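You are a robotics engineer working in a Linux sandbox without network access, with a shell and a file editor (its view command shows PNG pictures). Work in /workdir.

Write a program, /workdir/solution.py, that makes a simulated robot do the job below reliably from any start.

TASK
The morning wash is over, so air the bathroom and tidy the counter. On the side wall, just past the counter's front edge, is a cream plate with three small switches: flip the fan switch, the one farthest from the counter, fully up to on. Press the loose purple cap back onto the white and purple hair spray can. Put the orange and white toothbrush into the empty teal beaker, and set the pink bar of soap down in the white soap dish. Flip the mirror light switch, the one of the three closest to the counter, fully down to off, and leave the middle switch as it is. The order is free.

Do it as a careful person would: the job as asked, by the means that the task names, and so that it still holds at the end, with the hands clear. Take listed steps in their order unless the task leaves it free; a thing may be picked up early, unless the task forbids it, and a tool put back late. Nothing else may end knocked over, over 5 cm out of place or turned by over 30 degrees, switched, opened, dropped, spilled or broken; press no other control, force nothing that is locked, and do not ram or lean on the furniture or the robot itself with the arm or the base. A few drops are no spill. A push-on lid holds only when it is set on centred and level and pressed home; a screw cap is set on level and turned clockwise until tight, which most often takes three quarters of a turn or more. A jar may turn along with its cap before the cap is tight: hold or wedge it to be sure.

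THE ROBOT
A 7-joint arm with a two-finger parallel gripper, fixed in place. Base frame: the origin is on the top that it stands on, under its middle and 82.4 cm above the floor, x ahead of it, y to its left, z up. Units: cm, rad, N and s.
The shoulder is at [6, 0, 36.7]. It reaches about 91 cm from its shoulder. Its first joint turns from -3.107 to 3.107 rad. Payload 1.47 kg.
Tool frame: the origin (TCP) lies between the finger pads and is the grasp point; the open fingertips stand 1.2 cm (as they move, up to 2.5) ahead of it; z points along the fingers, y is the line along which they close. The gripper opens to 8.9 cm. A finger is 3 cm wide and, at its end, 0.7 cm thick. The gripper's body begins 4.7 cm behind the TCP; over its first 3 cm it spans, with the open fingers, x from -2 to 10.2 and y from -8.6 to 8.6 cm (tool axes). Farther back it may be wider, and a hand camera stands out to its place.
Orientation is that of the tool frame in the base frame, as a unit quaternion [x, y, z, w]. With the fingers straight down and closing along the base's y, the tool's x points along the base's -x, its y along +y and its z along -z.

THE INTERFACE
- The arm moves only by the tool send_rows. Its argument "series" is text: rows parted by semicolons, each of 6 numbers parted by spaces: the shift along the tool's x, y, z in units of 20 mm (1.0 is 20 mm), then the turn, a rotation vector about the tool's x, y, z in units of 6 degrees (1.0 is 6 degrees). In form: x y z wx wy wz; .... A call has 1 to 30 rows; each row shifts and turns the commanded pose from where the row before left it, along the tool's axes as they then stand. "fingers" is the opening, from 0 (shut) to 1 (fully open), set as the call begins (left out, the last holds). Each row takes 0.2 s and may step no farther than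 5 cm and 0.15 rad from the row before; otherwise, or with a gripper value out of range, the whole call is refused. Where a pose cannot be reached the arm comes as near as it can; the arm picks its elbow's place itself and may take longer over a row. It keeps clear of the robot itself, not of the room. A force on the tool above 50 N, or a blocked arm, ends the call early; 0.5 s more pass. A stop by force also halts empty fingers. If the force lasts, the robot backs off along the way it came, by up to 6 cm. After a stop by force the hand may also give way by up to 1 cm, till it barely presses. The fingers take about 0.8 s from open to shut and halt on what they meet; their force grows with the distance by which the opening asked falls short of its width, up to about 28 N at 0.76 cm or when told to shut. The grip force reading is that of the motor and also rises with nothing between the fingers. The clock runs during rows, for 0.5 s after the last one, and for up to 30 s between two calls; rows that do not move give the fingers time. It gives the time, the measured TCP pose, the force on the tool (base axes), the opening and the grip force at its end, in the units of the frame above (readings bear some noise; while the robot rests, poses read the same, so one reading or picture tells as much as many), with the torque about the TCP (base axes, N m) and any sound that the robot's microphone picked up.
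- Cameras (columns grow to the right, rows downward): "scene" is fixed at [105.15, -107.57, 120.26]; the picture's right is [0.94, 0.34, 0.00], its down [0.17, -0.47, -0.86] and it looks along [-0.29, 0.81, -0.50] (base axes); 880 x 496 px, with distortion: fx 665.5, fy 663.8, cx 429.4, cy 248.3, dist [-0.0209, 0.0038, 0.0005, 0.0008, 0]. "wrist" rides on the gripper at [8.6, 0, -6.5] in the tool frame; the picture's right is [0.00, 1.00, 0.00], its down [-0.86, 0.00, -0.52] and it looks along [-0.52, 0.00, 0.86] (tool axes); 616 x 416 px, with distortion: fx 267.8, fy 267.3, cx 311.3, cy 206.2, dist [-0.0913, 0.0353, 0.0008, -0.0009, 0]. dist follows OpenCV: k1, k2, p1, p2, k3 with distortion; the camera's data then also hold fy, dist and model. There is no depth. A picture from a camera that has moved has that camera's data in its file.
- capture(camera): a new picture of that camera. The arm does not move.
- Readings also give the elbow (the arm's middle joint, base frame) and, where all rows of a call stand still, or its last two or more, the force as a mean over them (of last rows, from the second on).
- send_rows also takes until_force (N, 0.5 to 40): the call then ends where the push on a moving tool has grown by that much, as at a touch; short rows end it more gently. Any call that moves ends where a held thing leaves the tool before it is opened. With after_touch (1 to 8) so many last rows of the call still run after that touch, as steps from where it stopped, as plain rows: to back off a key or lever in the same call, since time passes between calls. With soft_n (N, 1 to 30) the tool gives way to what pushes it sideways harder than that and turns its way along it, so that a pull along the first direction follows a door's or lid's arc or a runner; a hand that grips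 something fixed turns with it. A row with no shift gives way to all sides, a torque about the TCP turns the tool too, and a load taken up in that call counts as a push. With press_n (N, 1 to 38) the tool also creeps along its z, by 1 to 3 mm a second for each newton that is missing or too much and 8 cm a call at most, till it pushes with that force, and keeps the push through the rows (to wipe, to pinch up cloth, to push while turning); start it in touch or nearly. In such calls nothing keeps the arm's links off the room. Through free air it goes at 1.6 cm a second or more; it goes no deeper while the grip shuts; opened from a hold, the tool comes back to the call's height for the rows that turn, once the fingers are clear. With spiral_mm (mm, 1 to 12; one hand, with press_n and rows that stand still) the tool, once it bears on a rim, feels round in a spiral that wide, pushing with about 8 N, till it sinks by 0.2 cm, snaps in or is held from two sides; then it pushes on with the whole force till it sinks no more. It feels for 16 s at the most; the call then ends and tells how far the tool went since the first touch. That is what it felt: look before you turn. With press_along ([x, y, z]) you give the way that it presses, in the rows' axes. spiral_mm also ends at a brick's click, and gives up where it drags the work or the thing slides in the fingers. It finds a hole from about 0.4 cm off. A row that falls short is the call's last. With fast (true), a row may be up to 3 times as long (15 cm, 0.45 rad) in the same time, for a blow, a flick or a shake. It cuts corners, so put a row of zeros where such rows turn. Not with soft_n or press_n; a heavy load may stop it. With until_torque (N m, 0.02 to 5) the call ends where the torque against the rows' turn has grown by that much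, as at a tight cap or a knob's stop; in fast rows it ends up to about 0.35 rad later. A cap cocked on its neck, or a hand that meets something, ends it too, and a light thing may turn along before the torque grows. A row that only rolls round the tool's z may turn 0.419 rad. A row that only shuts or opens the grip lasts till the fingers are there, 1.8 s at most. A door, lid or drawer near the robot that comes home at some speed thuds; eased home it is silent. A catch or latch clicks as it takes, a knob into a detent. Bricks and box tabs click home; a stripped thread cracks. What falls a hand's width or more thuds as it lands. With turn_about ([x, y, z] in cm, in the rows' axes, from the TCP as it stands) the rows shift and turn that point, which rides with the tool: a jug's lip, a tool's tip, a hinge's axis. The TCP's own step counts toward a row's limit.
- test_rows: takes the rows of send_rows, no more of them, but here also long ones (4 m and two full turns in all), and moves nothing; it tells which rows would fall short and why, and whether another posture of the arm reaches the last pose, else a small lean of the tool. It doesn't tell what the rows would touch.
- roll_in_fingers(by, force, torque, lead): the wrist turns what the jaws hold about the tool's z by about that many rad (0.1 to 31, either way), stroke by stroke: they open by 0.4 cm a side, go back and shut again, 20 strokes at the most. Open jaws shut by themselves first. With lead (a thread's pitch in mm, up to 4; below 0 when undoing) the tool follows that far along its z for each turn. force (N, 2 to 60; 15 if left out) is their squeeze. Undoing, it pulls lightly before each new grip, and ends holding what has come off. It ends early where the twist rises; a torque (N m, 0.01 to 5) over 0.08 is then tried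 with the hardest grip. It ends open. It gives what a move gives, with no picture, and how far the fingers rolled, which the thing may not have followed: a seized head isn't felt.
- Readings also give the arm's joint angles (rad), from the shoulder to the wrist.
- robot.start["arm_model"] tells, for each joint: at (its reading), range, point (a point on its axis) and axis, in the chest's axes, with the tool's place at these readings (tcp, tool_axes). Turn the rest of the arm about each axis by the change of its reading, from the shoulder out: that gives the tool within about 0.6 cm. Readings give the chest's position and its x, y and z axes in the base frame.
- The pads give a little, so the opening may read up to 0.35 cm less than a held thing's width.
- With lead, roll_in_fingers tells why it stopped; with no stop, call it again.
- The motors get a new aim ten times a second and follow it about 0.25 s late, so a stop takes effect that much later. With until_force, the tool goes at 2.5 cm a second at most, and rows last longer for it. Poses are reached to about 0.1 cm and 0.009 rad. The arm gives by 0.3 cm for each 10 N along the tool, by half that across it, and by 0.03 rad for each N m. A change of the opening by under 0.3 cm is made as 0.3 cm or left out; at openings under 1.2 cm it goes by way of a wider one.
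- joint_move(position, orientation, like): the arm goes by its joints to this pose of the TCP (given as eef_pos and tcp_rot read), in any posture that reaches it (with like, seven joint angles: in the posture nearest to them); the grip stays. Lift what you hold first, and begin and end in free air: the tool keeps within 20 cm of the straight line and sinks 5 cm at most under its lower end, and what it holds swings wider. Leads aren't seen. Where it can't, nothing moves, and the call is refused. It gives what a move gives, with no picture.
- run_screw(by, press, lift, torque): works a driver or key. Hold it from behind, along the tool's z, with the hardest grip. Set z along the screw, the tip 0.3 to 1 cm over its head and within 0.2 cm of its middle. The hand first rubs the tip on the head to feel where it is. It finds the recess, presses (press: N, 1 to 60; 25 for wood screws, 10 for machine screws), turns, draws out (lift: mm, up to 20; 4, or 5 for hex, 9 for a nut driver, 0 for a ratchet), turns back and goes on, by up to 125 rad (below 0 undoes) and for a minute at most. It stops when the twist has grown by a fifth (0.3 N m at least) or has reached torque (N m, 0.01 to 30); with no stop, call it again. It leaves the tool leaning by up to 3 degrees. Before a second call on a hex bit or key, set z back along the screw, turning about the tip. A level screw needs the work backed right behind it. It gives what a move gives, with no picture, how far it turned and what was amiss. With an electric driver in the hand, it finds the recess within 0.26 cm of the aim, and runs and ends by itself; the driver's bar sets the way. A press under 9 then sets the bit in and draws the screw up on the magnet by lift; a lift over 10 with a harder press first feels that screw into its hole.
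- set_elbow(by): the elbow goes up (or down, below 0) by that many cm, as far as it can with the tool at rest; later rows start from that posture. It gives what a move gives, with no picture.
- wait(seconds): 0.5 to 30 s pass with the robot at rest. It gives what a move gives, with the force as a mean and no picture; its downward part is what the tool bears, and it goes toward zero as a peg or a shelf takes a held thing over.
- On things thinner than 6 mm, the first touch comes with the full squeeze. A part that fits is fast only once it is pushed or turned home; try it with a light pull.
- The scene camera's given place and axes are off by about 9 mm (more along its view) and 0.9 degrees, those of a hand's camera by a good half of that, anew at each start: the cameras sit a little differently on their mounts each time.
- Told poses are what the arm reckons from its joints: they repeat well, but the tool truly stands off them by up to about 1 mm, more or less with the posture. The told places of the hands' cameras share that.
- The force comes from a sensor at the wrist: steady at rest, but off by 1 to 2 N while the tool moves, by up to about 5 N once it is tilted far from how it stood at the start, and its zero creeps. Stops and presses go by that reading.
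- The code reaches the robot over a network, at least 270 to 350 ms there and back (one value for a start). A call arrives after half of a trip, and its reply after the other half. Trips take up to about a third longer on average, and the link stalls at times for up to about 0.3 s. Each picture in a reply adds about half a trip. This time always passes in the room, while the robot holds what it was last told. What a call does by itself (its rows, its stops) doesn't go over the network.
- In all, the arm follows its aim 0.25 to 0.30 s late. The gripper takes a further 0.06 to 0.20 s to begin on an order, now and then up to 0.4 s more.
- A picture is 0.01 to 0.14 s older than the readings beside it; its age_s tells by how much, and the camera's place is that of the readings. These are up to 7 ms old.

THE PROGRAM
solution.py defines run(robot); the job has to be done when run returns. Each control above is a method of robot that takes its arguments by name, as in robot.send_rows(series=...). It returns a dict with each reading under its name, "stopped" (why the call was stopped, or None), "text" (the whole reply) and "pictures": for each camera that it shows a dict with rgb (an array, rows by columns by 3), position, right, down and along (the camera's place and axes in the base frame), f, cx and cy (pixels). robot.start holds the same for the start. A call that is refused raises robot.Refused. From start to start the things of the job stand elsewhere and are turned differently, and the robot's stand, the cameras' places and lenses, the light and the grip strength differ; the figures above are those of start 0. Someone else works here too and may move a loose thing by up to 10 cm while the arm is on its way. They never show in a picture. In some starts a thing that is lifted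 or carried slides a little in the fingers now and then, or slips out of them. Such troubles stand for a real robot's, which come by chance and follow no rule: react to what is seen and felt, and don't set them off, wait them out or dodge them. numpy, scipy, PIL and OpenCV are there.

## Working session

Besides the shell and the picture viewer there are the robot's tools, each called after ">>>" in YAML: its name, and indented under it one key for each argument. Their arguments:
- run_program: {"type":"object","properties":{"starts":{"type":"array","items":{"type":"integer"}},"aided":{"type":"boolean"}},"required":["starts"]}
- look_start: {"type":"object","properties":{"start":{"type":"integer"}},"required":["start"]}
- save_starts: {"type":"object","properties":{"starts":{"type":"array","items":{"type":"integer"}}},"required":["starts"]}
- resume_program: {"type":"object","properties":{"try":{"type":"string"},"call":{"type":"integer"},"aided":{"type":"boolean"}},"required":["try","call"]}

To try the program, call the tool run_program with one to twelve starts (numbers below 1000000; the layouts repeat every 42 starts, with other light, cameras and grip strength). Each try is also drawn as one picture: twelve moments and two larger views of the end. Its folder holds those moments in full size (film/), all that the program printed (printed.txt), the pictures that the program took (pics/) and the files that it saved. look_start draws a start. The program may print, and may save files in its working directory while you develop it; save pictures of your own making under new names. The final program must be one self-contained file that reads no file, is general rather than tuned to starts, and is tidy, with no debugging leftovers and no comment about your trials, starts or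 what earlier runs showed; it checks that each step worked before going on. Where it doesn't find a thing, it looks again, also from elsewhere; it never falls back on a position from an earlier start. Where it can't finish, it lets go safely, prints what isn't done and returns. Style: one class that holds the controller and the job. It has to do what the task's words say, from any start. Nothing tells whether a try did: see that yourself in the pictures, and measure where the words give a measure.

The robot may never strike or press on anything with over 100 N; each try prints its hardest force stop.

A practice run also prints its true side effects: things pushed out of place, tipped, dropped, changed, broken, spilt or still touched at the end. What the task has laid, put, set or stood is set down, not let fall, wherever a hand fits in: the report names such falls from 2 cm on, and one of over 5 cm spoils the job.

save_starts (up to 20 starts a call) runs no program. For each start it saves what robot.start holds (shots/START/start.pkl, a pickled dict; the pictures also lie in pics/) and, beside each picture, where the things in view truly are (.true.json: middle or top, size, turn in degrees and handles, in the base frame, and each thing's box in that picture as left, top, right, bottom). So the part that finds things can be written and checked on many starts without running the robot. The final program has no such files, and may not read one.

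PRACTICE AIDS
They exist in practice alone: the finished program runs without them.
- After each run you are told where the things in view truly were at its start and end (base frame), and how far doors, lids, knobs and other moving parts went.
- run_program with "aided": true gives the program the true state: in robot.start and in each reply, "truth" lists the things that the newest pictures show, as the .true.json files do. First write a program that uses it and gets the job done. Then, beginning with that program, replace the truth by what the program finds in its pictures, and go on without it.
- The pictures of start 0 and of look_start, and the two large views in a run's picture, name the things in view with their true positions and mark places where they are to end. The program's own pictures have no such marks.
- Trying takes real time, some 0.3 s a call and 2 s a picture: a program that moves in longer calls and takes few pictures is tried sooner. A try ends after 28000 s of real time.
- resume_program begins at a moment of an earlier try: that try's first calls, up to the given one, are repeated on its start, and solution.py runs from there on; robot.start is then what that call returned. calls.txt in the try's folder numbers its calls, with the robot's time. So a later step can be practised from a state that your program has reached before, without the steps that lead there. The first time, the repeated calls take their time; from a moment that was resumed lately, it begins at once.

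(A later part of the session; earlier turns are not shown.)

```bash
cd /workdir && cat src/a_base.py src/b_see.py
```

```text
"""Air the bathroom and tidy the counter: two switches, the spray can's cap, the soap and the toothbrush.

Lengths are in cm and angles in rad. A pose is a pair (position, rotation matrix) in the base frame.
The room frame lies on the counter's level under the middle switch: x points into the side wall and
y runs along that wall toward the counter.
"""
import contextlib
import itertools
from types import SimpleNamespace

import cv2
import numpy as np
from scipy.optimize import least_squares
from scipy.spatial.transform import Rotation

UP = np.array([0.0, 0.0, 1.0])
FLAT = np.array([1.0, 1.0, 0.0])
NO_CHANGE = np.zeros(3), np.eye(3)

# The robot.
SHOULDER = np.array([6.0, 0.0, 36.7])
UPPER_ARM = np.array([5.25, 0.0, 29.3])
FOREARM = np.array([-7.75, 0.0, 34.25])
HAND = np.array([-7.6, 0.0, 24.68])
STRAIGHT_ELBOW = 0.3998
LIMITS = np.array([[-3.05, 3.05], [-2.02, 2.05], [-3.05, 3.05], [-0.05, 3.06], [-3.05, 3.05], [-1.65, 3.10],
                   [-3.05, 3.05]])
FULL_GAP = 8.9
FULL_STRETCH = 94.0
CAMERA_PLACE = np.array([8.6, 0.0, -6.5])
CAMERA_LEAN = 0.542
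STAND = ((-14.3, -14.0, -9), (14.3, 22.5, 10.5))
MAST = (-11.0, 17.0)

# The room, in its own frame. The hand keeps out of the boxes: wall, backsplash, sockets and the things at the back.
COUNTER_EDGE = 16.2
KEEP_OUT = (((0.6, -200, -200), (200, 200, 200)), ((-1.3, COUNTER_EDGE, -9), (9, 200, 10)),
            ((-5.5, 50, -9), (9, 200, 22)), ((-59, 43.5, -9), (-33, 200, 4.2)), ((-62, 52, -9), (-36, 200, 9)),
            ((-200, 64, -9), (9, 200, 24)), ((-200, 80, -9), (9, 200, 200)))
SWITCH_PITCH = 4.6
SWITCH_HEIGHT = 32.6
LEVER_SWING = 0.454

# The loose things: half length, half width and height. The toothbrush has its head at +x.
SIZE = {"beaker": (3.65, 3.65, 10.0), "can": (2.4, 2.4, 15.4), "dish": (6.25, 4.5, 2.4),
        "cap": (2.4, 2.4, 4.3), "soap": (4.35, 2.85, 3.0), "brush": (9.5, 0.75, 1.7)}
ROUND = ("cap", "can", "beaker")
CAP_SEAT = 12.3
DISH_FLOOR = 0.9
BEAKER_FLOOR = 0.4
HOME = {"cap": "can", "soap": "dish", "brush": "beaker"}
# The opening on the way to each thing, the one that lets it go, and those that tell that it is held.
APPROACH_GAP = {"cap": 6.4, "soap": 7.2, "brush": 2.8, "beaker": FULL_GAP}
RELEASE_GAP = {"cap": 6.2, "soap": 5.95, "brush": 3.0, "beaker": 8.6}
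HELD_GAP = {"cap": (3.7, 5.1), "soap": (4.9, 6.1), "brush": (0.25, 2.0), "beaker": (6.0, 7.6)}
# The hand and its load travel above this height. Things that are to stay are shifted by no more than NUDGE.
CRUISE = 19.0
NUDGE = 3.8

# Views of the counter: the camera's place (ahead, left, up), its yaw and its pitch from straight down. Ahead is
# toward the side wall, and counts from the shoulder for the near views and from that wall for the far ones.
NEAR_VIEWS = ((46, 0, 39, -0.5, -0.55), (48, 1, 40, 1.25, -0.55), (46, -2, 45, -1.1, 0.4), (48, -10, 50, -0.3, 0.85))
FAR_VIEWS = ((-30, -5, 45, 1.25, 0.5), (-22, -4, 42, 0, -0.1), (-36, -1, 45, -1.0, -0.3))
# The share of its outline that a picture bears out when a thing is well seen. Against that, a fit counts as a
# sighting above SEEN, and the thing counts as gone below GONE.
WELL_SEEN = {"cap": 0.8, "can": 0.75, "beaker": 0.8, "soap": 0.8, "dish": 0.9, "brush": 0.68, "plate": 0.7}
SEEN, GONE = 0.7, 0.55
# The counter's red, green and blue, by which the camera's colour cast is told.
COUNTER_COLOUR = np.array([1.06, 1.0, 0.87])
# Colours, each bounded by lines a * red + b * blue > least over the log ratios to green: (a, b, least, ramp).
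TINTS = {"purple": ((0, 1, 0.25, 0.4), (1, -0.1, -0.03, 0.1)),
         "teal": ((-1, 0, 0.13, 0.24), (-0.2, 1, -0.2, 0.1), (0, -1, -0.25, 0.1)),
         "pink": ((1, 0.8, 0.13, 0.24), (0, 1, -0.17, 0.1), (0.7, -1, -0.03, 0.1)),
         "orange": ((1, 0.15, 0.17, 0.26), (-0.2, -1, 0.05, 0.1)),
         "floor": ((1, -0.5, 0.27, 0.2),)}


class Setback(Exception):
    """A step went wrong, or things are no longer as they were planned for."""


class Refusal(Setback):
    """The robot declined a move, and nothing has moved."""


def unit(v):
    v = np.asarray(v, float)
    return v / np.maximum(np.linalg.norm(v, axis=-1, keepdims=True), 1e-9)


def wrap(angle):
    return (angle + np.pi) % (2 * np.pi) - np.pi


def grid(*axes):
    return [a.ravel() for a in np.meshgrid(*axes, indexing="ij")]


def spin(axis, angle):
    """Rotation matrices about the axis numbered 0, 1 or 2."""
    angle = np.asarray(angle, float)
    i, j = (axis + 1) % 3, (axis + 2) % 3
    R = np.zeros(angle.shape + (3, 3))
    R[..., axis, axis] = 1
    R[..., i, i] = R[..., j, j] = np.cos(angle)
    R[..., j, i] = np.sin(angle)
    R[..., i, j] = -np.sin(angle)
    return R


def turned(vector):
    return Rotation.from_rotvec(vector).as_matrix()


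def turn_between(first, second):
    return Rotation.from_matrix(first.T @ second).as_rotvec()


def frame(z, x):
    z = unit(z)
    x = unit(x - z * (x @ z))
    return np.column_stack([x, np.cross(z, x), z])


def pointing(yaw, tilt):
    """Fingers down with the camera on the side of yaw, then swung toward that side by tilt."""
    return spin(2, yaw) @ spin(1, -np.asarray(tilt)) @ np.diag([1.0, -1.0, -1.0])


def compose(outer, inner):
    return outer[0] + (outer[1] @ inner[0][..., None])[..., 0], outer[1] @ inner[1]


def invert(pose):
    return -pose[1].T @ pose[0], pose[1].T


def stacked(poses):
    return tuple(np.array(part) for part in zip(*poses))


def picked(poses, index):
    return poses[0][index], poses[1][index]


def raised(pose, height):
    return pose[0] + np.multiply.outer(height, UP), pose[1]


def resting(name, spot, yaw, tip=0.0):
    """The pose of a thing that rests on a spot, turned by yaw and tipped over by a number of quarter turns."""
    _, width, height = SIZE[name]
    R = spin(2, yaw) @ spin(1, np.multiply(tip, np.pi / 2))
    return raised((spot - R[..., 2] * height / 2, R), np.where(np.mod(tip, 2), width, height / 2))


def stances(name, spot, may_lie):
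    """The poses in which a thing is sought on a spot; the cap may also lie on its side."""
    if name == "cap" and may_lie:
        return list(zip(*resting(name, spot, np.arange(5) * np.pi / 4, np.array([1, 1, 1, 1, 0]))))
    turn = 0.1 if name in ROUND else 2 * np.pi if name == "brush" else np.pi
    return [(spot, R) for R in spin(2, np.arange(0, turn, np.pi / 12))]


def middle_of(name, pose):
    return pose[0] + pose[1][:, 2] * SIZE[name][2] / 2


def is_upright(pose):
    return pose[1][2, 2] > 0.9


def kind_of(name, pose):
    """A cap that isn't upright is seen and handled in ways of its own."""
    return "fallen cap" if name == "cap" and not is_upright(pose) else name


def bearing(point):
    return np.arctan2(point[..., 1], point[..., 0] - SHOULDER[0])


def heading(R):
    return np.arctan2(R[1, 0], R[0, 0])


def arm_at(q):
    """The tool's position and orientation, the elbow and the wrist at the joint angles q."""
    turns = list(itertools.accumulate((spin(1 if i % 2 else 2, q[..., i]) for i in range(7)), np.matmul))
    elbow = SHOULDER + turns[2] @ UPPER_ARM
    wrist = elbow + turns[3] @ FOREARM
    return wrist + turns[5] @ HAND, turns[6] @ spin(2, np.pi), elbow, wrist


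def postures(p, R, samples=41):
    """For each tool pose the most relaxed joint angles, and their strain (inf: out of reach)."""
    q7 = np.linspace(-2.9, 2.9, samples)
    R6 = R[:, None] @ spin(2, -q7 - np.pi)
    wrist = p[:, None] - R6 @ HAND - SHOULDER
    upper, fore = np.linalg.norm(UPPER_ARM), np.linalg.norm(FOREARM)
    bend = ((wrist ** 2).sum(-1) - upper ** 2 - fore ** 2) / (2 * upper * fore)
    q4 = STRAIGHT_ELBOW + np.arccos(np.clip(bend, -1, 1))
    in_forearm = spin(1, -q4) @ UPPER_ARM + FOREARM
    in_hand = np.einsum("...ji,...j->...i", R6, wrist)
    sine = -in_hand[..., 1] / in_forearm[..., 0]
    possible = np.tile((abs(bend) <= 1) & (abs(sine) <= 1), 4)
    twist = np.arcsin(np.clip(sine, -1, 1))
    angles = []
    for q5 in (twist, wrap(np.pi - twist)):
        q6 = wrap(np.arctan2(in_forearm[..., 0] * np.cos(q5), in_forearm[..., 2])
                  - np.arctan2(in_hand[..., 0], in_hand[..., 2]))
        R3 = R6 @ spin(1, -q6) @ spin(2, -q5) @ spin(1, -q4)
        for s in (1, -1):
            q1 = np.arctan2(s * R3[..., 1, 2], s * R3[..., 0, 2])
            q2 = s * np.arccos(np.clip(R3[..., 2, 2], -1, 1))
            q3 = np.arctan2(s * R3[..., 2, 1], -s * R3[..., 2, 0])
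            angles.append(np.stack([q1, q2, q3, q4, q5, q6, q7 + 0 * q4], -1))
    q = np.concatenate(angles, 1)
    margin = np.minimum(q - LIMITS[:, 0], LIMITS[:, 1] - q).min(-1)
    strain = (0.5 * wrap(q[..., 0] - bearing(p)[:, None]) ** 2 + q ** 2 @ [0, 0, 0.5, 0, 0.2, 0, 0.05]
              + 4 * np.clip(0.4 - margin, 0, 1) + 5 * np.clip(0.85 - q[..., 3], 0, 1))
    strain[~possible | (margin < 0.05)] = np.inf
    return q[np.arange(len(p)), strain.argmin(1)], strain.min(1)


def fingertip(gap):
    """How far the fingertips stand ahead of the TCP at this opening."""
    return np.sqrt(5.5 ** 2 - (gap / 2 - 0.87) ** 2) - 2.96


def finger_balls(gap):
    """Balls (x, y, z, radius) that fill the fingers, in the tool frame."""
    tip = fingertip(gap)
    return np.array([(x, s * (gap / 2 + 0.35), tip - 0.35, 0.35) for s in (1, -1) for x in (-1.15, 0, 1.15)]
                    + [(x, s * (gap / 2 + 0.6), tip - z, 0.65) for s in (1, -1) for x in (-0.9, 0.9)
                       for z in (1.7, 3.0, 4.3)])


def hand_balls(gap):
    """Balls that fill the rest of the hand: links, body, camera and wrist."""
    links = np.linspace((gap / 2 + 0.8, fingertip(gap) - 4.9), (4.7 + 0.355 * gap, -3.7 - 0.38 * gap), 5)
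    balls = [(x, s * y, z, 0.9) for s in (1, -1) for x in (-0.4, 0.4) for y, z in links]
    for z, half in ((-5.2, 1.8), (-8, 2.3), (-11, 2.9), (-14, 3.2)):
        balls += [(x, y, z, 0.5) for x in (-half, half) for y in (-4.6, -2.3, 0, 2.3, 4.6)]
        balls += [(0, y, z, 0.5) for y in (-4.7, 4.7)]
    balls += [(-4.8, y, z, 1.0) for y in (-1.2, 1.2) for z in (-8.7, -11)]
    balls += [(9.2, 0, -7.5, 1.9), (6.3, 0, -9.7, 1.2), (0, -4.6, -16.5, 1.2)]
    balls += [(0, 0, z, 4.0) for z in (-17, -21, -25)]
    return np.array(balls)


def thing_balls(name):
    """Balls that fill a loose thing, in its own frame."""
    length, width, height = SIZE[name]
    if name == "brush":
        return np.array([(x, 0, 0.7, 0.7) for x in np.linspace(-8.8, 8.8, 12)])
    around = np.arange(12) * np.pi / 6
    bulge = 1.0 if name in ROUND else 0.6
    x, y = (np.sign(v) * abs(v) ** bulge for v in (np.cos(around), np.sin(around)))
    return np.array([((length - 0.5) * a, (width - 0.5) * b, z, 0.5)
                     for a, b in zip(x, y) for z in (0.5, height - 0.5)])


def box_distance(points, low, high):
    d = np.maximum(np.asarray(low) - points, points - np.asarray(high))
    return np.linalg.norm(np.maximum(d, 0), axis=-1) + np.minimum(d.max(-1), 0)


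def post_distance(points, foot, radius, top):
    side = np.hypot(points[..., 0] - foot[0], points[..., 1] - foot[1]) - radius
    above = points[..., 2] - top
    return np.hypot(np.maximum(side, 0), np.maximum(above, 0)) + np.minimum(np.maximum(side, above), 0)


def new_view(picture):
    """A picture of the hand's camera, freed of distortion, with the camera's pose."""
    height, width = picture["rgb"].shape[:2]
    lens = np.array([[picture["f"], 0, picture["cx"]], [0, picture["fy"], picture["cy"]], [0, 0, 1]])
    wide = lens + [[0, 0, 36], [0, 0, 24], [0, 0, 0]]
    u, v = cv2.initUndistortRectifyMap(lens, np.array(picture["dist"], float), None, wide, (width + 72, height + 48),
                                       cv2.CV_32FC1)
    rgb = cv2.remap(picture["rgb"], u, v, cv2.INTER_CUBIC, borderMode=cv2.BORDER_REPLICATE)
    axes = np.column_stack([picture["right"], picture["down"], picture["along"]])
    return SimpleNamespace(rgb=rgb, lens=wide, pose=(np.array(picture["position"], float), axes), fields={},
                           clear=np.uint8((u > 2) & (u < width - 3) & (v > 2) & (v < height - 3)))


def project(view, points):
    """The pixels of points, and their depths."""
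    seen = (points - view.pose[0]) @ (view.lens @ view.pose[1].T).T
    return seen[..., :2] / np.maximum(seen[..., 2:], 0.01), seen[..., 2]


def sample(image, pixels):
    flat = np.float32(pixels).reshape(-1, pixels.shape[-2], 2).clip(-9, 9999)
    return cv2.remap(image, flat, None, cv2.INTER_LINEAR).reshape(pixels.shape[:-1] + image.shape[2:])


def white_balance(views):
    """Gains for red, green and blue that give the brightest wide surface in sight, the counter, its true colour."""
    pixels = np.vstack([view.rgb[(view.clear > 0) & (view.rgb.max(2) < 250)] for view in views])
    gains = COUNTER_COLOUR / np.median(pixels[pixels.sum(1) >= np.percentile(pixels.sum(1), 90)], 0)
    return gains / gains.min()


def log_colours(rgb):
    """Brightness, and red and blue against green, all on a log scale, so that light and shade matter little."""
    red, green, blue = np.log(cv2.GaussianBlur(np.float32(rgb), (0, 0), 0.7) + 12).transpose(2, 0, 1)
    return (red + green + blue) / 3, red - green, blue - green


def tint(view, colour):
    """For each pixel, from 0 to 1, how surely it has this colour."""
    if colour not in view.fields:
        _, red, blue = log_colours(np.minimum(view.rgb * view.gains, 255))
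        sides = [0.5 + (a * red + b * blue - least) / ramp for a, b, least, ramp in TINTS[colour]]
        view.fields[colour] = np.min(sides, 0).clip(0, 1)
    return view.fields[colour]


def edge_field(view, colour, blur):
    """A vector for each pixel that is of unit length on an edge and fades within blur pixels of it.

    With a colour it points out of the patches of that colour; without, it has twice the angle of any edge's normal.
    """
    if (colour, blur) not in view.fields:
        if blur:
            field = cv2.GaussianBlur(edge_field(view, colour, 0), (0, 0), blur) * np.float32(2.5 * blur + 0.5)
        elif colour:
            field = -np.dstack(np.gradient(tint(view, colour))[::-1])
        else:
            slopes = np.array(np.gradient(np.array(log_colours(view.rgb)), axis=(1, 2)))
            grain = np.median(np.hypot(*slopes)[:, view.clear > 0], axis=1)
            slopes /= np.hypot(2.2 * grain, 0.007)[:, None, None]
            dy, dx = np.take_along_axis(slopes, np.hypot(*slopes).argmax(0)[None, None], 1)[:, 0]
            crest = cv2.Canny(np.int16(100 * dx), np.int16(100 * dy), 60, 100, L2gradient=True) > 0
            field = np.dstack([dx ** 2 - dy ** 2, 2 * dx * dy]) * (crest / (dx ** 2 + dy ** 2 + 1))[..., None]
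        view.fields[colour, blur] = np.float32(field if blur else field * view.clear[..., None])
    return view.fields[colour, blur]


def mount_error(views):
    """How the camera truly sits on the hand, as a pose in its told frame: so that rays to matched features meet."""
    sift, found = cv2.SIFT_create(contrastThreshold=0.012, enable_precise_upscale=True), []
    for view in views:
        spots, looks = sift.detectAndCompute(cv2.cvtColor(view.rgb, cv2.COLOR_RGB2GRAY), view.clear)
        found.append((unit(np.array([(*spot.pt, 1) for spot in spots]) @ np.linalg.inv(view.lens).T), looks))
    told = stacked([view.pose for view in views])
    matches = [(i, j, found[i][0][best.queryIdx], found[j][0][best.trainIdx])
               for i, j in itertools.combinations(range(len(views)), 2) if np.linalg.norm(told[0][i] - told[0][j]) > 4
               for best, second in cv2.BFMatcher().knnMatch(found[i][1], found[j][1], k=2)
               if best.distance < 0.8 * second.distance]
    if len(matches) < 20:
        raise Setback("the views have too little in common")
    i, j, first, second = stacked(matches)
    usual = np.repeat([1.5, 0.03], 3)

    def misses(error):
        p, R = compose(told, (error[:3], turned(error[3:])))
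        a, b, baseline = (R[i] @ first[..., None])[..., 0], (R[j] @ second[..., None])[..., 0], p[j] - p[i]
        spread = np.sqrt((np.cross(a, baseline) ** 2 + np.cross(b, baseline) ** 2).sum(1))
        return views[0].lens[0, 0] * (np.cross(a, b) * baseline).sum(1) / spread

    def refined(error):
        for limit, scale in ((14, 2), (3, 0.7), (1.5, 0.3)):
            good = abs(misses(error)) < limit
            error = least_squares(lambda e: np.r_[misses(e)[good], e / usual], error, loss="cauchy", f_scale=scale,
                                  x_scale=usual).x
        return error

    guesses = np.vstack([np.zeros(6), np.eye(6)[:3], -np.eye(6)[:3]])
    error = min(map(refined, guesses), key=lambda e: np.log1p(np.minimum(misses(e) ** 2 / 0.09, 25)).sum())
    return error[:3], turned(error[3:])


def counter_edge(views):
    """The line on the counter's level beyond which the floor shows: its heading with the counter on the left, how
    far to the left of the shoulder it runs, and what length of it is seen ahead of the robot's stand."""
    x, y = np.meshgrid(np.arange(-30, 90, 0.5), np.arange(-80, 80, 0.5), indexing="ij")
    pixels = [project(view, SHOULDER * FLAT + np.dstack([x, y, 0 * x]))[0] for view in views]
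    floor = np.fmax.reduce([np.where(sample(view.clear, at), sample(tint(view, "floor"), at), np.nan)
                            for view, at in zip(views, pixels)])
    dx, dy = np.nan_to_num(np.gradient(floor))

    def best_line(angle):
        c, s = np.cos(angle), np.sin(angle)
        across = (dx * s - dy * c) / 2 * (x * c + y * s > 8)
        strips = np.bincount(np.int32(4 * (y * c - x * s) + 600.5).ravel(), across.ravel(), 1200)
        lengths = np.convolve(strips, np.hanning(11), "same")[440:580]
        return lengths.max(), angle, lengths.argmax() / 4 - 40

    angle = max(map(best_line, np.radians(np.arange(-100, 101, 1.5))))[1]
    length, angle, left = max(map(best_line, angle + np.radians(np.arange(-2, 2, 0.1))))
    return angle, left, length


def ring(length, width, corner, z, x=0.0):
    """Points round a level rectangle with rounded corners, given by its half sides."""
    angle = (np.arange(32) + 0.5) * np.pi / 16
    c, s = np.cos(angle), np.sin(angle)
    return np.c_[x + np.sign(c) * (length - corner) + corner * c, np.sign(s) * (width - corner) + corner * s, z + 0 * c]


def lathe(*profile):
    return np.vstack([ring(r, r, r, z) for r, z in profile])


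def rod(z, *profile):
    """Points round a rod that lies along x, from its half width and half height at places along it."""
    circle = ring(1, 1, 1, 0)[::2, [2, 0, 1]]
    return np.vstack([circle * [0, width, height] + [x, 0, z] for x, width, height in profile])


def outline(points, pixels, count):
    """Evenly spread marks on a convex part's outline: points of the part, and outward normals in the picture."""
    corners = cv2.convexHull(np.float32(pixels), returnPoints=False)[:, 0]
    corners = np.r_[corners, corners[0]]
    sides = np.diff(pixels[corners], axis=0)
    lengths = np.linalg.norm(sides, axis=1) + 1e-6
    ends = np.cumsum(lengths)
    along = (np.arange(count) + 0.5) * ends[-1] / count
    i = np.searchsorted(ends, along)
    share = ((ends[i] - along) / lengths[i])[:, None]
    normals = sides[i, ::-1] * [1, -1] / lengths[i, None]
    return share * points[corners[i]] + (1 - share) * points[corners[i + 1]], normals


def support(view, marks, poses, slack):
    """For each pose, how many of the marks lie on fitting edges of the picture, give or take slack cm."""
    total = np.zeros(len(poses[0]))
    for points, normals, colour in marks:
        pixels, depth = project(view, poses[0][:, None] + points @ poses[1].transpose(0, 2, 1))
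        blur = 2 ** int(np.clip(np.log2(slack * view.lens[0, 0] / max(depth.mean(), 1)) + 0.5, 0, 4))
        u, v = normals.T
        wanted = normals if colour else np.c_[u * u - v * v, 2 * u * v]
        total += (sample(edge_field(view, colour, blur), pixels) * wanted).sum(-1).clip(-0.3, 1).sum(1)
    return total


def end_shade(view, middle, axis):
    """How bright the end of the cap that faces along axis looks against its flank, on a log scale."""
    axes = frame(axis, view.pose[0] - middle)
    angle, z = grid(np.linspace(-0.9, 0.9, 7), (-1, 0, 1))
    patches = lathe((0.5, 2.15), (1.1, 2.15), (1.6, 2.15)), np.c_[2.2 * np.cos(angle), 2.2 * np.sin(angle), z]
    end, flank = (np.median(sample(view.rgb, project(view, middle + patch @ axes.T)[0])[:, 2]) for patch in patches)
    return np.log((end + 12) / (flank + 12))


# What is seen of each thing: convex parts, each with its points, its colour (None: any edge) and its number of marks.
PARTS = {
    "cap": [(lathe((1.4, 0), (2.15, 4.3)), "purple", 32), (lathe((2.2, 0), (2.2, 4.3)), None, 40)],
    "fallen cap": [(lathe((2.1, 0.15), (2.1, 4.15)), "purple", 32), (lathe((2.2, 0), (2.2, 4.3)), None, 40)],
    "can": [(lathe((2.3, 0), (2.3, 11.45), (1.85, 13.55)), None, 60), (lathe((1.5, 14.2)), None, 24),
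            (lathe((0.8, 15.15)), None, 16)],
    "beaker": [(lathe((2.65, 0), (3.65, 10)), "teal", 56), (lathe((3.52, 10)), None, 28)],
    "soap": [(np.vstack([ring(4.42 - inset, 2.85 - inset, 2.35 - inset, z)
                         for inset, z in ((1, 0), (0.3, 0.5), (0, 1.5), (0.3, 2.5), (1, 3))]), "pink", 56)],
    "dish": [(ring(6.2, 4.45, 2.45, 2.5), None, 64)]
    + [(ring(0.05, 2.2, 0.05, 0.7, x), None, 6) for x in (-3.1, -1.04, 1.04, 3.1)],
    "brush": [(rod(0.8, (-6.9, 0.72, 0.45), (-4, 0.84, 0.55), (-0.1, 0.6, 0.4)), "orange", 36),
              (rod(0.8, (0, 0.5, 0.35), (6.4, 0.3, 0.25)), None, 14),
              (rod(0.9, (6.5, 0.5, 0.6), (9.3, 0.5, 0.6)), None, 12)],
    "plate": [(ring(8.2, 5.83, 0.1, -0.2)[:, [2, 0, 1]], None, 60)]
    + [(ring(0.36, 0.36, 0.36, -0.2, y)[:, [2, 0, 1]] + 4.76 * UP, None, 10) for y in (-4.66, 0, 4.66)],
    "lever": [(np.transpose(grid(ends, (-0.41, 0.41), (-0.35, 0.35))), None, 10) for ends in ((-2.3, -0.5), (-2.3,))],
}
```

View /workdir/view/a.png

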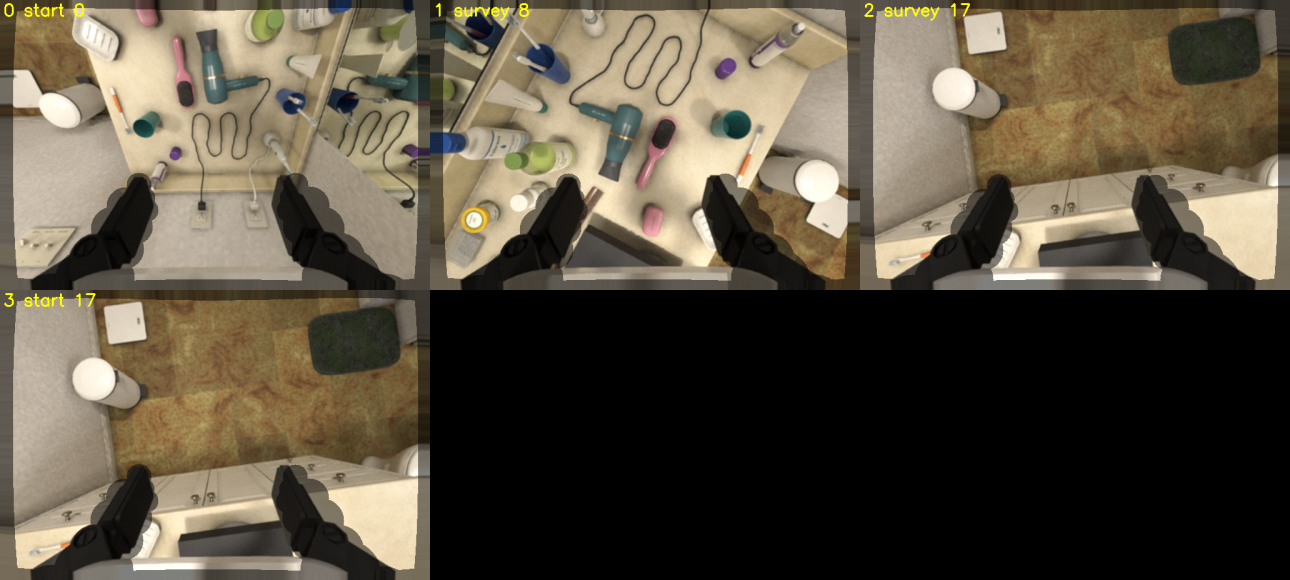

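```bash
cd /workdir && cat src/c2_look.py; cat /tmp/c21.py /tmp/c22.py; cat dev/lib.py
```

```text
    # ---- Seeing ----

    def view_of(self, picture, with_load=False):
        """The view in a picture just taken, with the hand struck out, and its load too unless that is wanted."""
        view = new_view(picture)
        view.pose, view.gains = compose(view.pose, self.mount_error), self.gains
        (p, R), balls = self.tool, np.vstack([finger_balls(self.gap), hand_balls(self.gap)])
        for pixel, depth, radius in zip(*project(view, p + balls[:, :3] @ R.T), balls[:, 3]):
            if depth > 3:
                cv2.circle(view.clear, np.int32(pixel).tolist(), int((radius + 0.45) * view.lens[0, 0] / depth), 0, -1)
        for points, _, _ in PARTS[self.held] if self.held and not with_load else ():
            p, R = compose(self.tool, self.grip)
            hull = cv2.convexHull(np.int32(project(view, p + points @ R.T)[0].clip(-3000, 3000)))
            cv2.polylines(cv2.fillConvexPoly(view.clear, hull, 0), [hull], True, 0, 24)
        return view

    def capture(self, with_load=False):
        return self.view_of(self.robot.capture(camera="wrist")["pictures"]["wrist"], with_load)

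    def marks(self, name, pose, view, things=None):
        """The marks on a thing's outlines, part by part; if things are given, only those that are in plain sight."""
        (p, R), found = pose, []
        for points, colour, count in PARTS[kind_of(name, pose)]:
            pixels, depth = project(view, p + points @ R.T)
            if depth.min() < 2:
                continue
            points, normals = outline(points, pixels, count)
            placed = p + points @ R.T
            shown = sample(view.clear, project(view, placed)[0]) > 0
            if things is not None and shown.any():
                rays = placed + np.linspace(0.02, 0.75, 32)[:, None, None] * (view.pose[0] - placed)
                shown &= self.distance(rays, things).min(0) > 0.15
            if shown.any():
                found.append((points[shown], normals[shown], colour))
        return found

    def rate(self, name, pose, views, things):
        """How well the visible marks bear a pose out, and how many whole outlines they amount to."""
        marks = [self.marks(name, pose, view, things) for view in views]
        count = sum(len(part[0]) for seen in marks for part in seen)
        score = sum(support(view, seen, stacked([pose]), 0.1)[0] for view, seen in zip(views, marks))
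        return score / max(count, 1) / WELL_SEEN[name], count / sum(part[2] for part in PARTS[name])

    def fit(self, name, pose, views, things, steps=(0.8, 0.4, 0.15, 0.05)):
        """Fit a thing to the views from a pose nearby. Gives the pose and its two ratings."""
        for step in steps:
            span = np.arange(-2, 3) * step
            x, y, w = grid(span, span, (0.0,) if name in ROUND and abs(pose[1][2, 2]) > 0.9 else span)
            z, yaw = (w, 0 * w) if name == "plate" else (0 * w, w / SIZE[name][0])
            poses = pose[0] + np.c_[x, y, z], spin(2, yaw) @ pose[1]
            score = sum(support(view, self.marks(name, pose, view, things), poses, 0.6 * step) for view in views)
            pose = picked(poses, (score - 0.01 * (x ** 2 + y ** 2 + w ** 2)).argmax())
        return pose, *self.rate(name, pose, views, things)

    def search(self, name, views, things, height=0.0):
        """Look for a thing at a height all over the counter. Gives the pose that the views bear out best, or None."""
        (origin, axes), colour = self.room, PARTS[name][0][1]
        x, y = grid(np.arange(-6, 6.1), np.arange(-6, 6.1))
        rough = []
        for cell in zip(*grid(np.arange(-81, 0, 12), np.arange(COUNTER_EDGE + 6, 60, 12), [height])):
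            middle = origin + axes @ cell
            spots = middle + np.c_[x, y, 0 * x] @ axes.T
            spots = spots[self.distance(spots + UP, things) > min(SIZE[name][1], 2) - 1.5]
            useful = [view for view in views if len(spots) and (not colour or sample(
                tint(view, colour), project(view, spots + 0.6 * SIZE[name][2] * UP)[0]).max() > 0.5)]
            for p, R in stances(name, middle, not height) if useful else ():
                poses = spots + p - middle, np.tile(R, (len(spots), 1, 1))
                score = sum(support(view, self.marks(name, (p, R), view), poses, 0.5) for view in useful)
                rough.append((score.max(), picked(poses, score.argmax())))
        fits = [self.fit(name, pose, views, things) for _, pose in sorted(rough, key=lambda found: -found[0])[:10]]
        self.note("search", name, height, *max(((f[1], f[2]) for f in fits if f[2] > 0.75), default=(0, 0)))
        fits = [(quality * share / (share + 0.5), pose) for pose, quality, share in fits
                if quality > SEEN and share > 0.75]
        return max(fits, key=lambda found: found[0])[1] if fits else None

    def recognise(self, name, views):
        """Find a thing in the views, in its home or on the counter. Tells whether it is there."""
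        pose, home = None, self.things.get(HOME.get(name))
        self.things.pop(name, None)
        if name in ("cap", "can") and not self.held == "cap":
            on_can = self.search("cap", views, self.others("cap", "can"), CAP_SEAT)
            if on_can:
                self.things.update(cap=on_can, can=raised(on_can, -CAP_SEAT))
                return True
        elif name == "soap" and home:
            pose, quality, share = self.fit(name, raised(home, DISH_FLOOR), views, self.others("dish"))
            self.note("in dish", quality, share, (pose[0] - home[0]) @ home[1])
            pose = pose if quality > 0.75 * GONE and share > 0.6 else None
        elif name == "brush" and home:
            mouth = home[0] + lathe(*[(r, SIZE["beaker"][2]) for r in np.sqrt(np.arange(0.2, 10, 0.4))])
            if self.note("orange", max(sample(tint(view, "orange") * view.clear, project(view, mouth)[0]).mean() for view in views)) > 0.02:
                pose = home[0] + SIZE["brush"][0] * UP, spin(1, -np.pi / 2)
        pose = pose or self.search(name, views, self.things)
        if pose and name == "cap" and (name in self.last_seen or not is_upright(pose)):
            pose = self.examine_cap(middle_of(name, pose) * FLAT)
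        if pose:
            self.things[name] = pose
        return name in self.things

    def forget(self, name, place):
        """A thing is no longer where it was known to be; it will be looked for around this place."""
        for gone in [name] + [inside for inside in self.stowed if HOME[inside] == name]:
            self.things.pop(gone, None)
            self.last_seen[gone] = place * FLAT

    def look(self):
        """Take a view, and bring what is known of the things near the hand up to date."""
        view = self.capture()
        for name, known in self.others(*self.stowed).items():
            if np.linalg.norm(known[0] - view.pose[0]) < 42:
                pose, quality, share = self.fit(name, known, [view], self.others(name))
                self.note("look", name, quality, share, pose[0] - known[0])
                if quality > SEEN and share > 0.7:
                    self.things[name] = pose
                elif share > 0.35 and quality < GONE * 0.75 ** self.false_alarms[name]:
                    self.forget(name, known[0])
        return view

    def sag(self):
        """How far the held thing is seen to have slid down in the fingers; 0 where that isn't clear."""
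        view, sags = self.capture(with_load=True), np.r_[0, np.arange(0.6, 2.3, 0.1)]
        poses = [raised(compose(self.tool, self.grip), -sag) for sag in sags]
        quality = [self.rate(self.held, pose, [view], None)[0] for pose in poses]
        self.note("sag", sags[np.argmax(quality)], max(quality), quality[0])
        return sags[np.argmax(quality)] if max(quality) > quality[0] + 0.25 else 0.0

    def check_beaker(self, off):
        """Make sure that the held brush stands in the beaker.

        It must not have sunk to the counter's level, and the beaker's colour has to show between the fingers.
        """
        view, place = self.capture(), self.things["beaker"][0]
        hull = cv2.convexHull(np.int32(project(view, place + PARTS["beaker"][0][0])[0].clip(-3000, 3000)))
        teal = tint(view, "teal") * cv2.fillConvexPoly(np.zeros_like(view.clear), hull, 1)
        middle = int(view.lens[0, 2])
        if (off < -BEAKER_FLOOR or self.note("teal", teal[:, middle - 25:middle + 25].sum()) < 200) and not self.false_alarms["beaker"]:
            self.forget("beaker", place)
            raise Setback("the beaker is no longer where it was")

    # ---- Going to look ----

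    def views_from(self, origin, along, vantages):
        """Views from vantages, which are given in a level frame with this origin and heading."""
        views = []
        for *place, yaw, pitch in vantages:
            R = pointing(along + yaw, pitch + CAMERA_LEAN)
            with contextlib.suppress(Setback):
                self.travel((origin + spin(2, along) @ place - R @ CAMERA_PLACE, R))
                views.append(self.capture())
        return views

    def go_over(self, spot, side=UP):
        """Bring the camera to a clear view of a spot on the counter, as nearly from this side as it can."""
        yaw, slant = grid(np.arange(12) * np.pi / 6, np.linspace(-0.6, 0.6, 7))
        # A load hides the middle of the picture, so the spot is then kept nearer to the picture's top.
        off_middle, lowest = (0.43, 40) if self.held else (0.2, 33)
        R, balls = pointing(yaw, slant - off_middle + CAMERA_LEAN), self.moving_balls()
        height = np.maximum(lowest, CRUISE + 1 - (R[:, 2] @ (balls[:, :3] - CAMERA_PLACE).T - balls[:, 3]).min(1))
        sight = height[:, None] * (UP - np.tan(slant)[:, None] * spin(2, yaw)[:, :, 0])
        p = spot * FLAT + sight - R @ CAMERA_PLACE
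        tall = {name: pose for name, pose in self.things.items() if np.linalg.norm((pose[0] - spot) * FLAT) > 3}
        leeway = self.distance(spot * FLAT + np.linspace(0.15, 0.8, 10)[:, None, None] * sight, tall).min(0)
        cost = (self.effort((p, R), self.gap, self.things, 0) - 10 * unit(sight) @ side
                + 0.6 * np.clip(4 - leeway, 0, 9) + 0.3 * abs(postures(p, R)[0] - self.joints).max(1))
        self.travel(picked((p, R), cost.argmin()))

    def examine_cap(self, spot):
        """Look from all sides at a cap that may have fallen. Gives its pose, told by its dark open end, or None."""
        views = []
        for side in spin(2, np.arange(6) * np.pi / 3)[:, :, 0]:
            with contextlib.suppress(Setback):
                self.go_over(spot, side)
                views.append(self.capture())
        fits = [self.fit("cap", pose, views, self.things) for pose in stances("cap", spot, True) if views]
        (p, R), quality, share = max(fits, key=lambda found: found[1], default=(NO_CHANGE, 0, 0))
        self.note("examine", [f[1] for f in fits], share)
        if quality < GONE or share < 0.75:
            return None
        middle, divide = middle_of("cap", (p, R)), -0.1 if is_upright((p, R)) else -0.7
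        closed = sum(self.note("shade", end, end * (end_shade(view, middle, end * R[:, 2]) - divide)) for view in views for end in (1, -1)
                     if 0.3 < end * R[:, 2] @ unit(view.pose[0] - middle) < 0.93
                     and self.rate("cap", (p, R), [view], self.things)[1] > 0.75)
        return (p, R) if closed >= 0 else (2 * middle - p, R @ spin(1, np.pi))

    def find(self, name):
        """Look for a thing from above: first where it was last, then all along the counter. Tells if it is found."""
        origin, axes = self.room
        sweep = [origin + axes @ (x, y, 0) for y in (28, 46) for x in (-12, -32, -52)]
        missed = name not in self.things
        if not missed:
            self.last_seen[name] = self.things[name][0] * FLAT
        last = self.last_seen.get(name, sweep[0])
        for spot in [last, *sorted(sweep, key=lambda spot: np.linalg.norm(spot - last)), last]:
            try:
                self.go_over(spot)
            except Setback as setback:
                self.note("no view", name, str(setback))
                continue
            if self.recognise(name, [self.look()]):
                self.false_alarms[name] += missed and np.linalg.norm(self.things[name][0] - last) < 0.7
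                return True
        return False

    def find_missing(self):
        """Look for every thing whose place isn't known, other than those already sought in vain."""
        for name in SIZE:
            if name not in {*self.things, *self.lost, self.held} and not self.find(name):
                self.lost.add(name)

    def find_room(self, views):
        """Place the room by the counter's front edge and the switch plate. Tells whether both are seen."""
        along, left, length = counter_edge(views)
        axes = spin(2, along)
        starts = [SHOULDER * FLAT + axes @ (ahead, left - COUNTER_EDGE, SWITCH_HEIGHT) for ahead in range(55, 105, 2)]
        fits = [self.fit("plate", (start, axes), views, None) for start in starts]
        (p, R), quality, share = max(fits, key=lambda found: found[1] * min(found[2], 1))
        self.note("room", length, quality, share)
        if length > 18 and quality > SEEN and share > 0.7:
            self.room, self.switch_height = (p * FLAT, R), p[2]
        return self.room is not None

    def survey(self):
        """Find the room and the things in it, and learn from the same views how the camera sits and sees."""
        self.mount_error = NO_CHANGE
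        foot, views = SHOULDER * FLAT, [self.capture()]
        for yaw in (-0.7, 0.5, -1.7):
            if counter_edge(views)[2] < 18:
                views += self.views_from(foot, yaw, [(38, 0, 50, 0, 0)])
        along, _, length = counter_edge(views)
        if length < 18:
            raise Setback("the counter's edge is not to be seen")
        views = self.views_from(foot, along, NEAR_VIEWS)
        if len(views) < 2:
            raise Setback("the arm can't get to where it sees the counter")
        for vantage in ((50, -20, 45, -0.2, 1.1), (50, -5, 48, -0.6, 1.0)):
            if not self.find_room(views):
                views += self.views_from(foot, along, [vantage])
        if not self.find_room(views):
            raise Setback("the switch plate is not to be seen")
        toward_wall = self.room[1][:, 0]
        views += self.views_from(foot + toward_wall * ((self.room[0] - foot) @ toward_wall), along, FAR_VIEWS)
        self.mount_error, self.gains = mount_error(views), white_balance(views)
        for view in views:
            view.pose, view.gains = compose(view.pose, self.mount_error), self.gains
        self.find_room(views)
        for name in SIZE:
            self.recognise(name, views)

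    def lever_state(self, lever):
        """Look at the plate from close by, place it anew, and tell whether a lever is up (1) or down (-1)."""
        for aside, above in ((0.1, 7), (-0.15, 9), (0.25, 4)):
            plate = raised(self.room, self.switch_height)
            reach = np.linalg.norm((plate[0] - SHOULDER) * FLAT)
            vantage = min(reach - 24, 72), 0, self.switch_height + above, aside * lever, 1.2
            for view in self.views_from(SHOULDER * FLAT, bearing(plate[0]), [vantage]):
                (p, R), quality, share = self.fit("plate", plate, [view], None, (0.4, 0.3, 0.12, 0.04))
                up, down = (support(view, self.marks("lever", pose, view), stacked([pose]), 0.05)[0] / 20 for pose in
                            ((p + SWITCH_PITCH * lever * R[:, 1], R @ spin(1, way * LEVER_SWING)) for way in (1, -1)))
                self.note("lever", quality, share, up, down, (p - plate[0]) @ R)
                if quality > SEEN and share > 0.6 and abs(up - down) > 0.15:
                    self.room, self.switch_height = (p * FLAT, R), p[2]
                    return 1 if up > down else -1
        raise Setback("the lever can't be made out")
import sys,json; sys.path.insert(0,'dev')
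from lib import *
D=[]
for d in sorted(glob.glob('shots/*'),key=lambda d:int(d[6:])):
    s=pickle.load(open(d+'/start.pkl','rb'))
    class R: start=s
    j=BathroomJob(R); v=j.view_of(s['pictures']['wrist'])
    T=json.load(open(d+'/pics/000_scene.true.json')); T=T if isinstance(T,list) else T.get('things',T)
    try: o,A=true_room(T)
    except Exception as e: continue
    a,l,n=counter_edge([v]); D.append([int(d[6:]),np.degrees(a-heading(A)),l-((o-SHOULDER)@A[:,1]+16.2),n])
D=np.array(D); print('start pics',(D[:,3]<18).sum(),'short of',len(D)); G=D[D[:,3]>=18]; print(G[np.argsort(-abs(G[:,1]))[:4]], D[D[:,3]<22])
D=[]
for r in sorted(glob.glob('runs/0[345]*_start*/log.pkl')):
    L=pickle.load(open(r,'rb')); S=[e for e in L if isinstance(e,dict) and e.get('name')=='survey' and 'all' in e and 'grip' in e]
    if len(S)<7 or 'fan switch' not in S[0]['all']: continue
    class R: start={}
    j=BathroomJob(R); j.mount_error=L[-1]['mount']; j.gains=white_balance([job_at(j,e) for e in S]); V=[job_at(j,e) for e in S]; o,A=true_room(S[0]['all'].values())
    a,l,n=counter_edge(V); D.append([np.degrees(a-heading(A)),l-((o-SHOULDER)@A[:,1]+16.2),n])
for q in(0,5,50,95,100): print(np.percentile(D,q,axis=0))
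import sys,json; sys.path.insert(0,'dev')
from lib import *
D=[]
for r in sorted(glob.glob('runs/0[2345]*_start*/log.pkl')):
    L=pickle.load(open(r,'rb')); S=[e for e in L if isinstance(e,dict) and e.get('name')=='survey' and 'all' in e and 'grip' in e]
    if len(S)<7 or 'fan switch' not in S[0]['all']: continue
    class R: start={}
    j=BathroomJob(R); j.gains=white_balance([job_at(j,L[0])]); V=[job_at(j,e) for e in S]; o,A=true_room(S[0]['all'].values())
    a,l,n=counter_edge(V[-7:-3]); D.append([int(r.split('start')[1][:-8])%42,len(S),np.degrees(heading(A)),np.degrees(a-heading(A)),l-((o-SHOULDER)@A[:,1]+16.2),n,counter_edge(V[:1])[2]])
D=np.array(D); print(D[np.argsort(D[:,5])[:8]]); print(D[D[:,1]>7])
import sys,time,pickle,glob; sys.path.insert(0,'dev')
import os
for _f in ('a_base','b_see'): exec(open(f'/workdir/src/{_f}.py').read())
if os.path.exists('/workdir/src/c2_look.py'): exec(''.join(open(f'/workdir/src/{f}.py').read() for f in ('c_arm','c2_look','d_plan','e_job')))
_init=BathroomJob.__init__; _S0=pickle.load(open('/workdir/shots/0/start.pkl','rb'))
def _new(s,robot):
    if 'pictures' in robot.start: return _init(s,robot)
    st=robot.start; robot.start={**st,'pictures':_S0['pictures']}; _init(s,robot); robot.start=st; s.reading=st; s.gains=np.ones(3)
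BathroomJob.__init__=_new
from sheet import sheet
from data import log,tru,NAMES
np.set_printoptions(precision=2,suppress=True,linewidth=170)
def true_room(T):
    f=[t for t in T if t['name']=='fan switch'][0]; Y=unit(f['axis']); X=np.cross(Y,UP); return (np.array(f['pivot'])+4.6*Y)*FLAT,np.column_stack([X,Y,UP])
RUNS=[f'023_start{s}' for s in (0,)]+[f'024_start{s}' for s in (10,11,14,17,22,32,40,36,6,21,12)]
def job_at(j,e):
    j.reading={'eef_pos':e['tool'][0],'tcp_rot':Rotation.from_matrix(e['tool'][1]).as_quat(),'opening':e['gap'],'joint angles':e['q'],'clock':e['t']}; j.held=e['held']; j.grip=e['grip']
    return j.view_of(e['pic'])
def tpose(k,t):
    return np.array(t['centre'])*FLAT+t['foot_top_z'][0]*UP*(t['foot_top_z'][0]>.5),spin(2,0 if k in ROUND else np.radians(t['yaw']))
def load(r,cache={}):
    class R: start={}
    j=BathroomJob(R); j.note=lambda *a:a[-1]; L=log(r); fn=f'runs/{r}/cal.pkl'
    if os.path.exists(fn): j.mount_error=pickle.load(open(fn,'rb'))
    else: j.mount_error=mount_error([job_at(j,e) for e in L if e['name']=='survey']); pickle.dump(j.mount_error,open(fn,'wb'))
    j.room=true_room(L[0]['all'].values()); j.switch_height=32.6
    return j,L
def err(k,p,t):
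    q=BathroomJob.nearest_alike(k,p,t[1]); return np.r_[(q[0]-t[0])[:2],np.degrees(wrap(heading(q[1])-heading(t[1])))]
def overlay(j,v,k,pose,size=300,things=None,r=None,edges=False):
    c=pose[0]+pose[1][:,2]*(SIZE[k][2]/2 if k in SIZE else 0); uv,d=project(v,c); h=(r or max(SIZE.get(k,(9,))[0]*1.3,SIZE.get(k,(0,0,0))[2]*.7))*268/max(d,5); z=size/2/h
    rgb=v.rgb[...,::-1].copy(); rgb[v.clear==0]//=2
    if edges: rgb[np.linalg.norm(edge_field(v,None,0),axis=-1)>.3]=(255,128,0)
    im=cv2.warpAffine(rgb,np.array([[z,0,size/2-z*uv[0]],[0,z,size/2-z*uv[1]]]),(size,size),flags=cv2.INTER_CUBIC)
    for P,n,col in j.marks(k,pose,v,things):
        for p in (project(v,pose[0]+P@pose[1].T)[0]-uv)*z+size/2: cv2.circle(im,np.int32(p*16).tolist(),16,(0,255,0) if col else (0,0,255),-1,cv2.LINE_AA,4)
    return im
```

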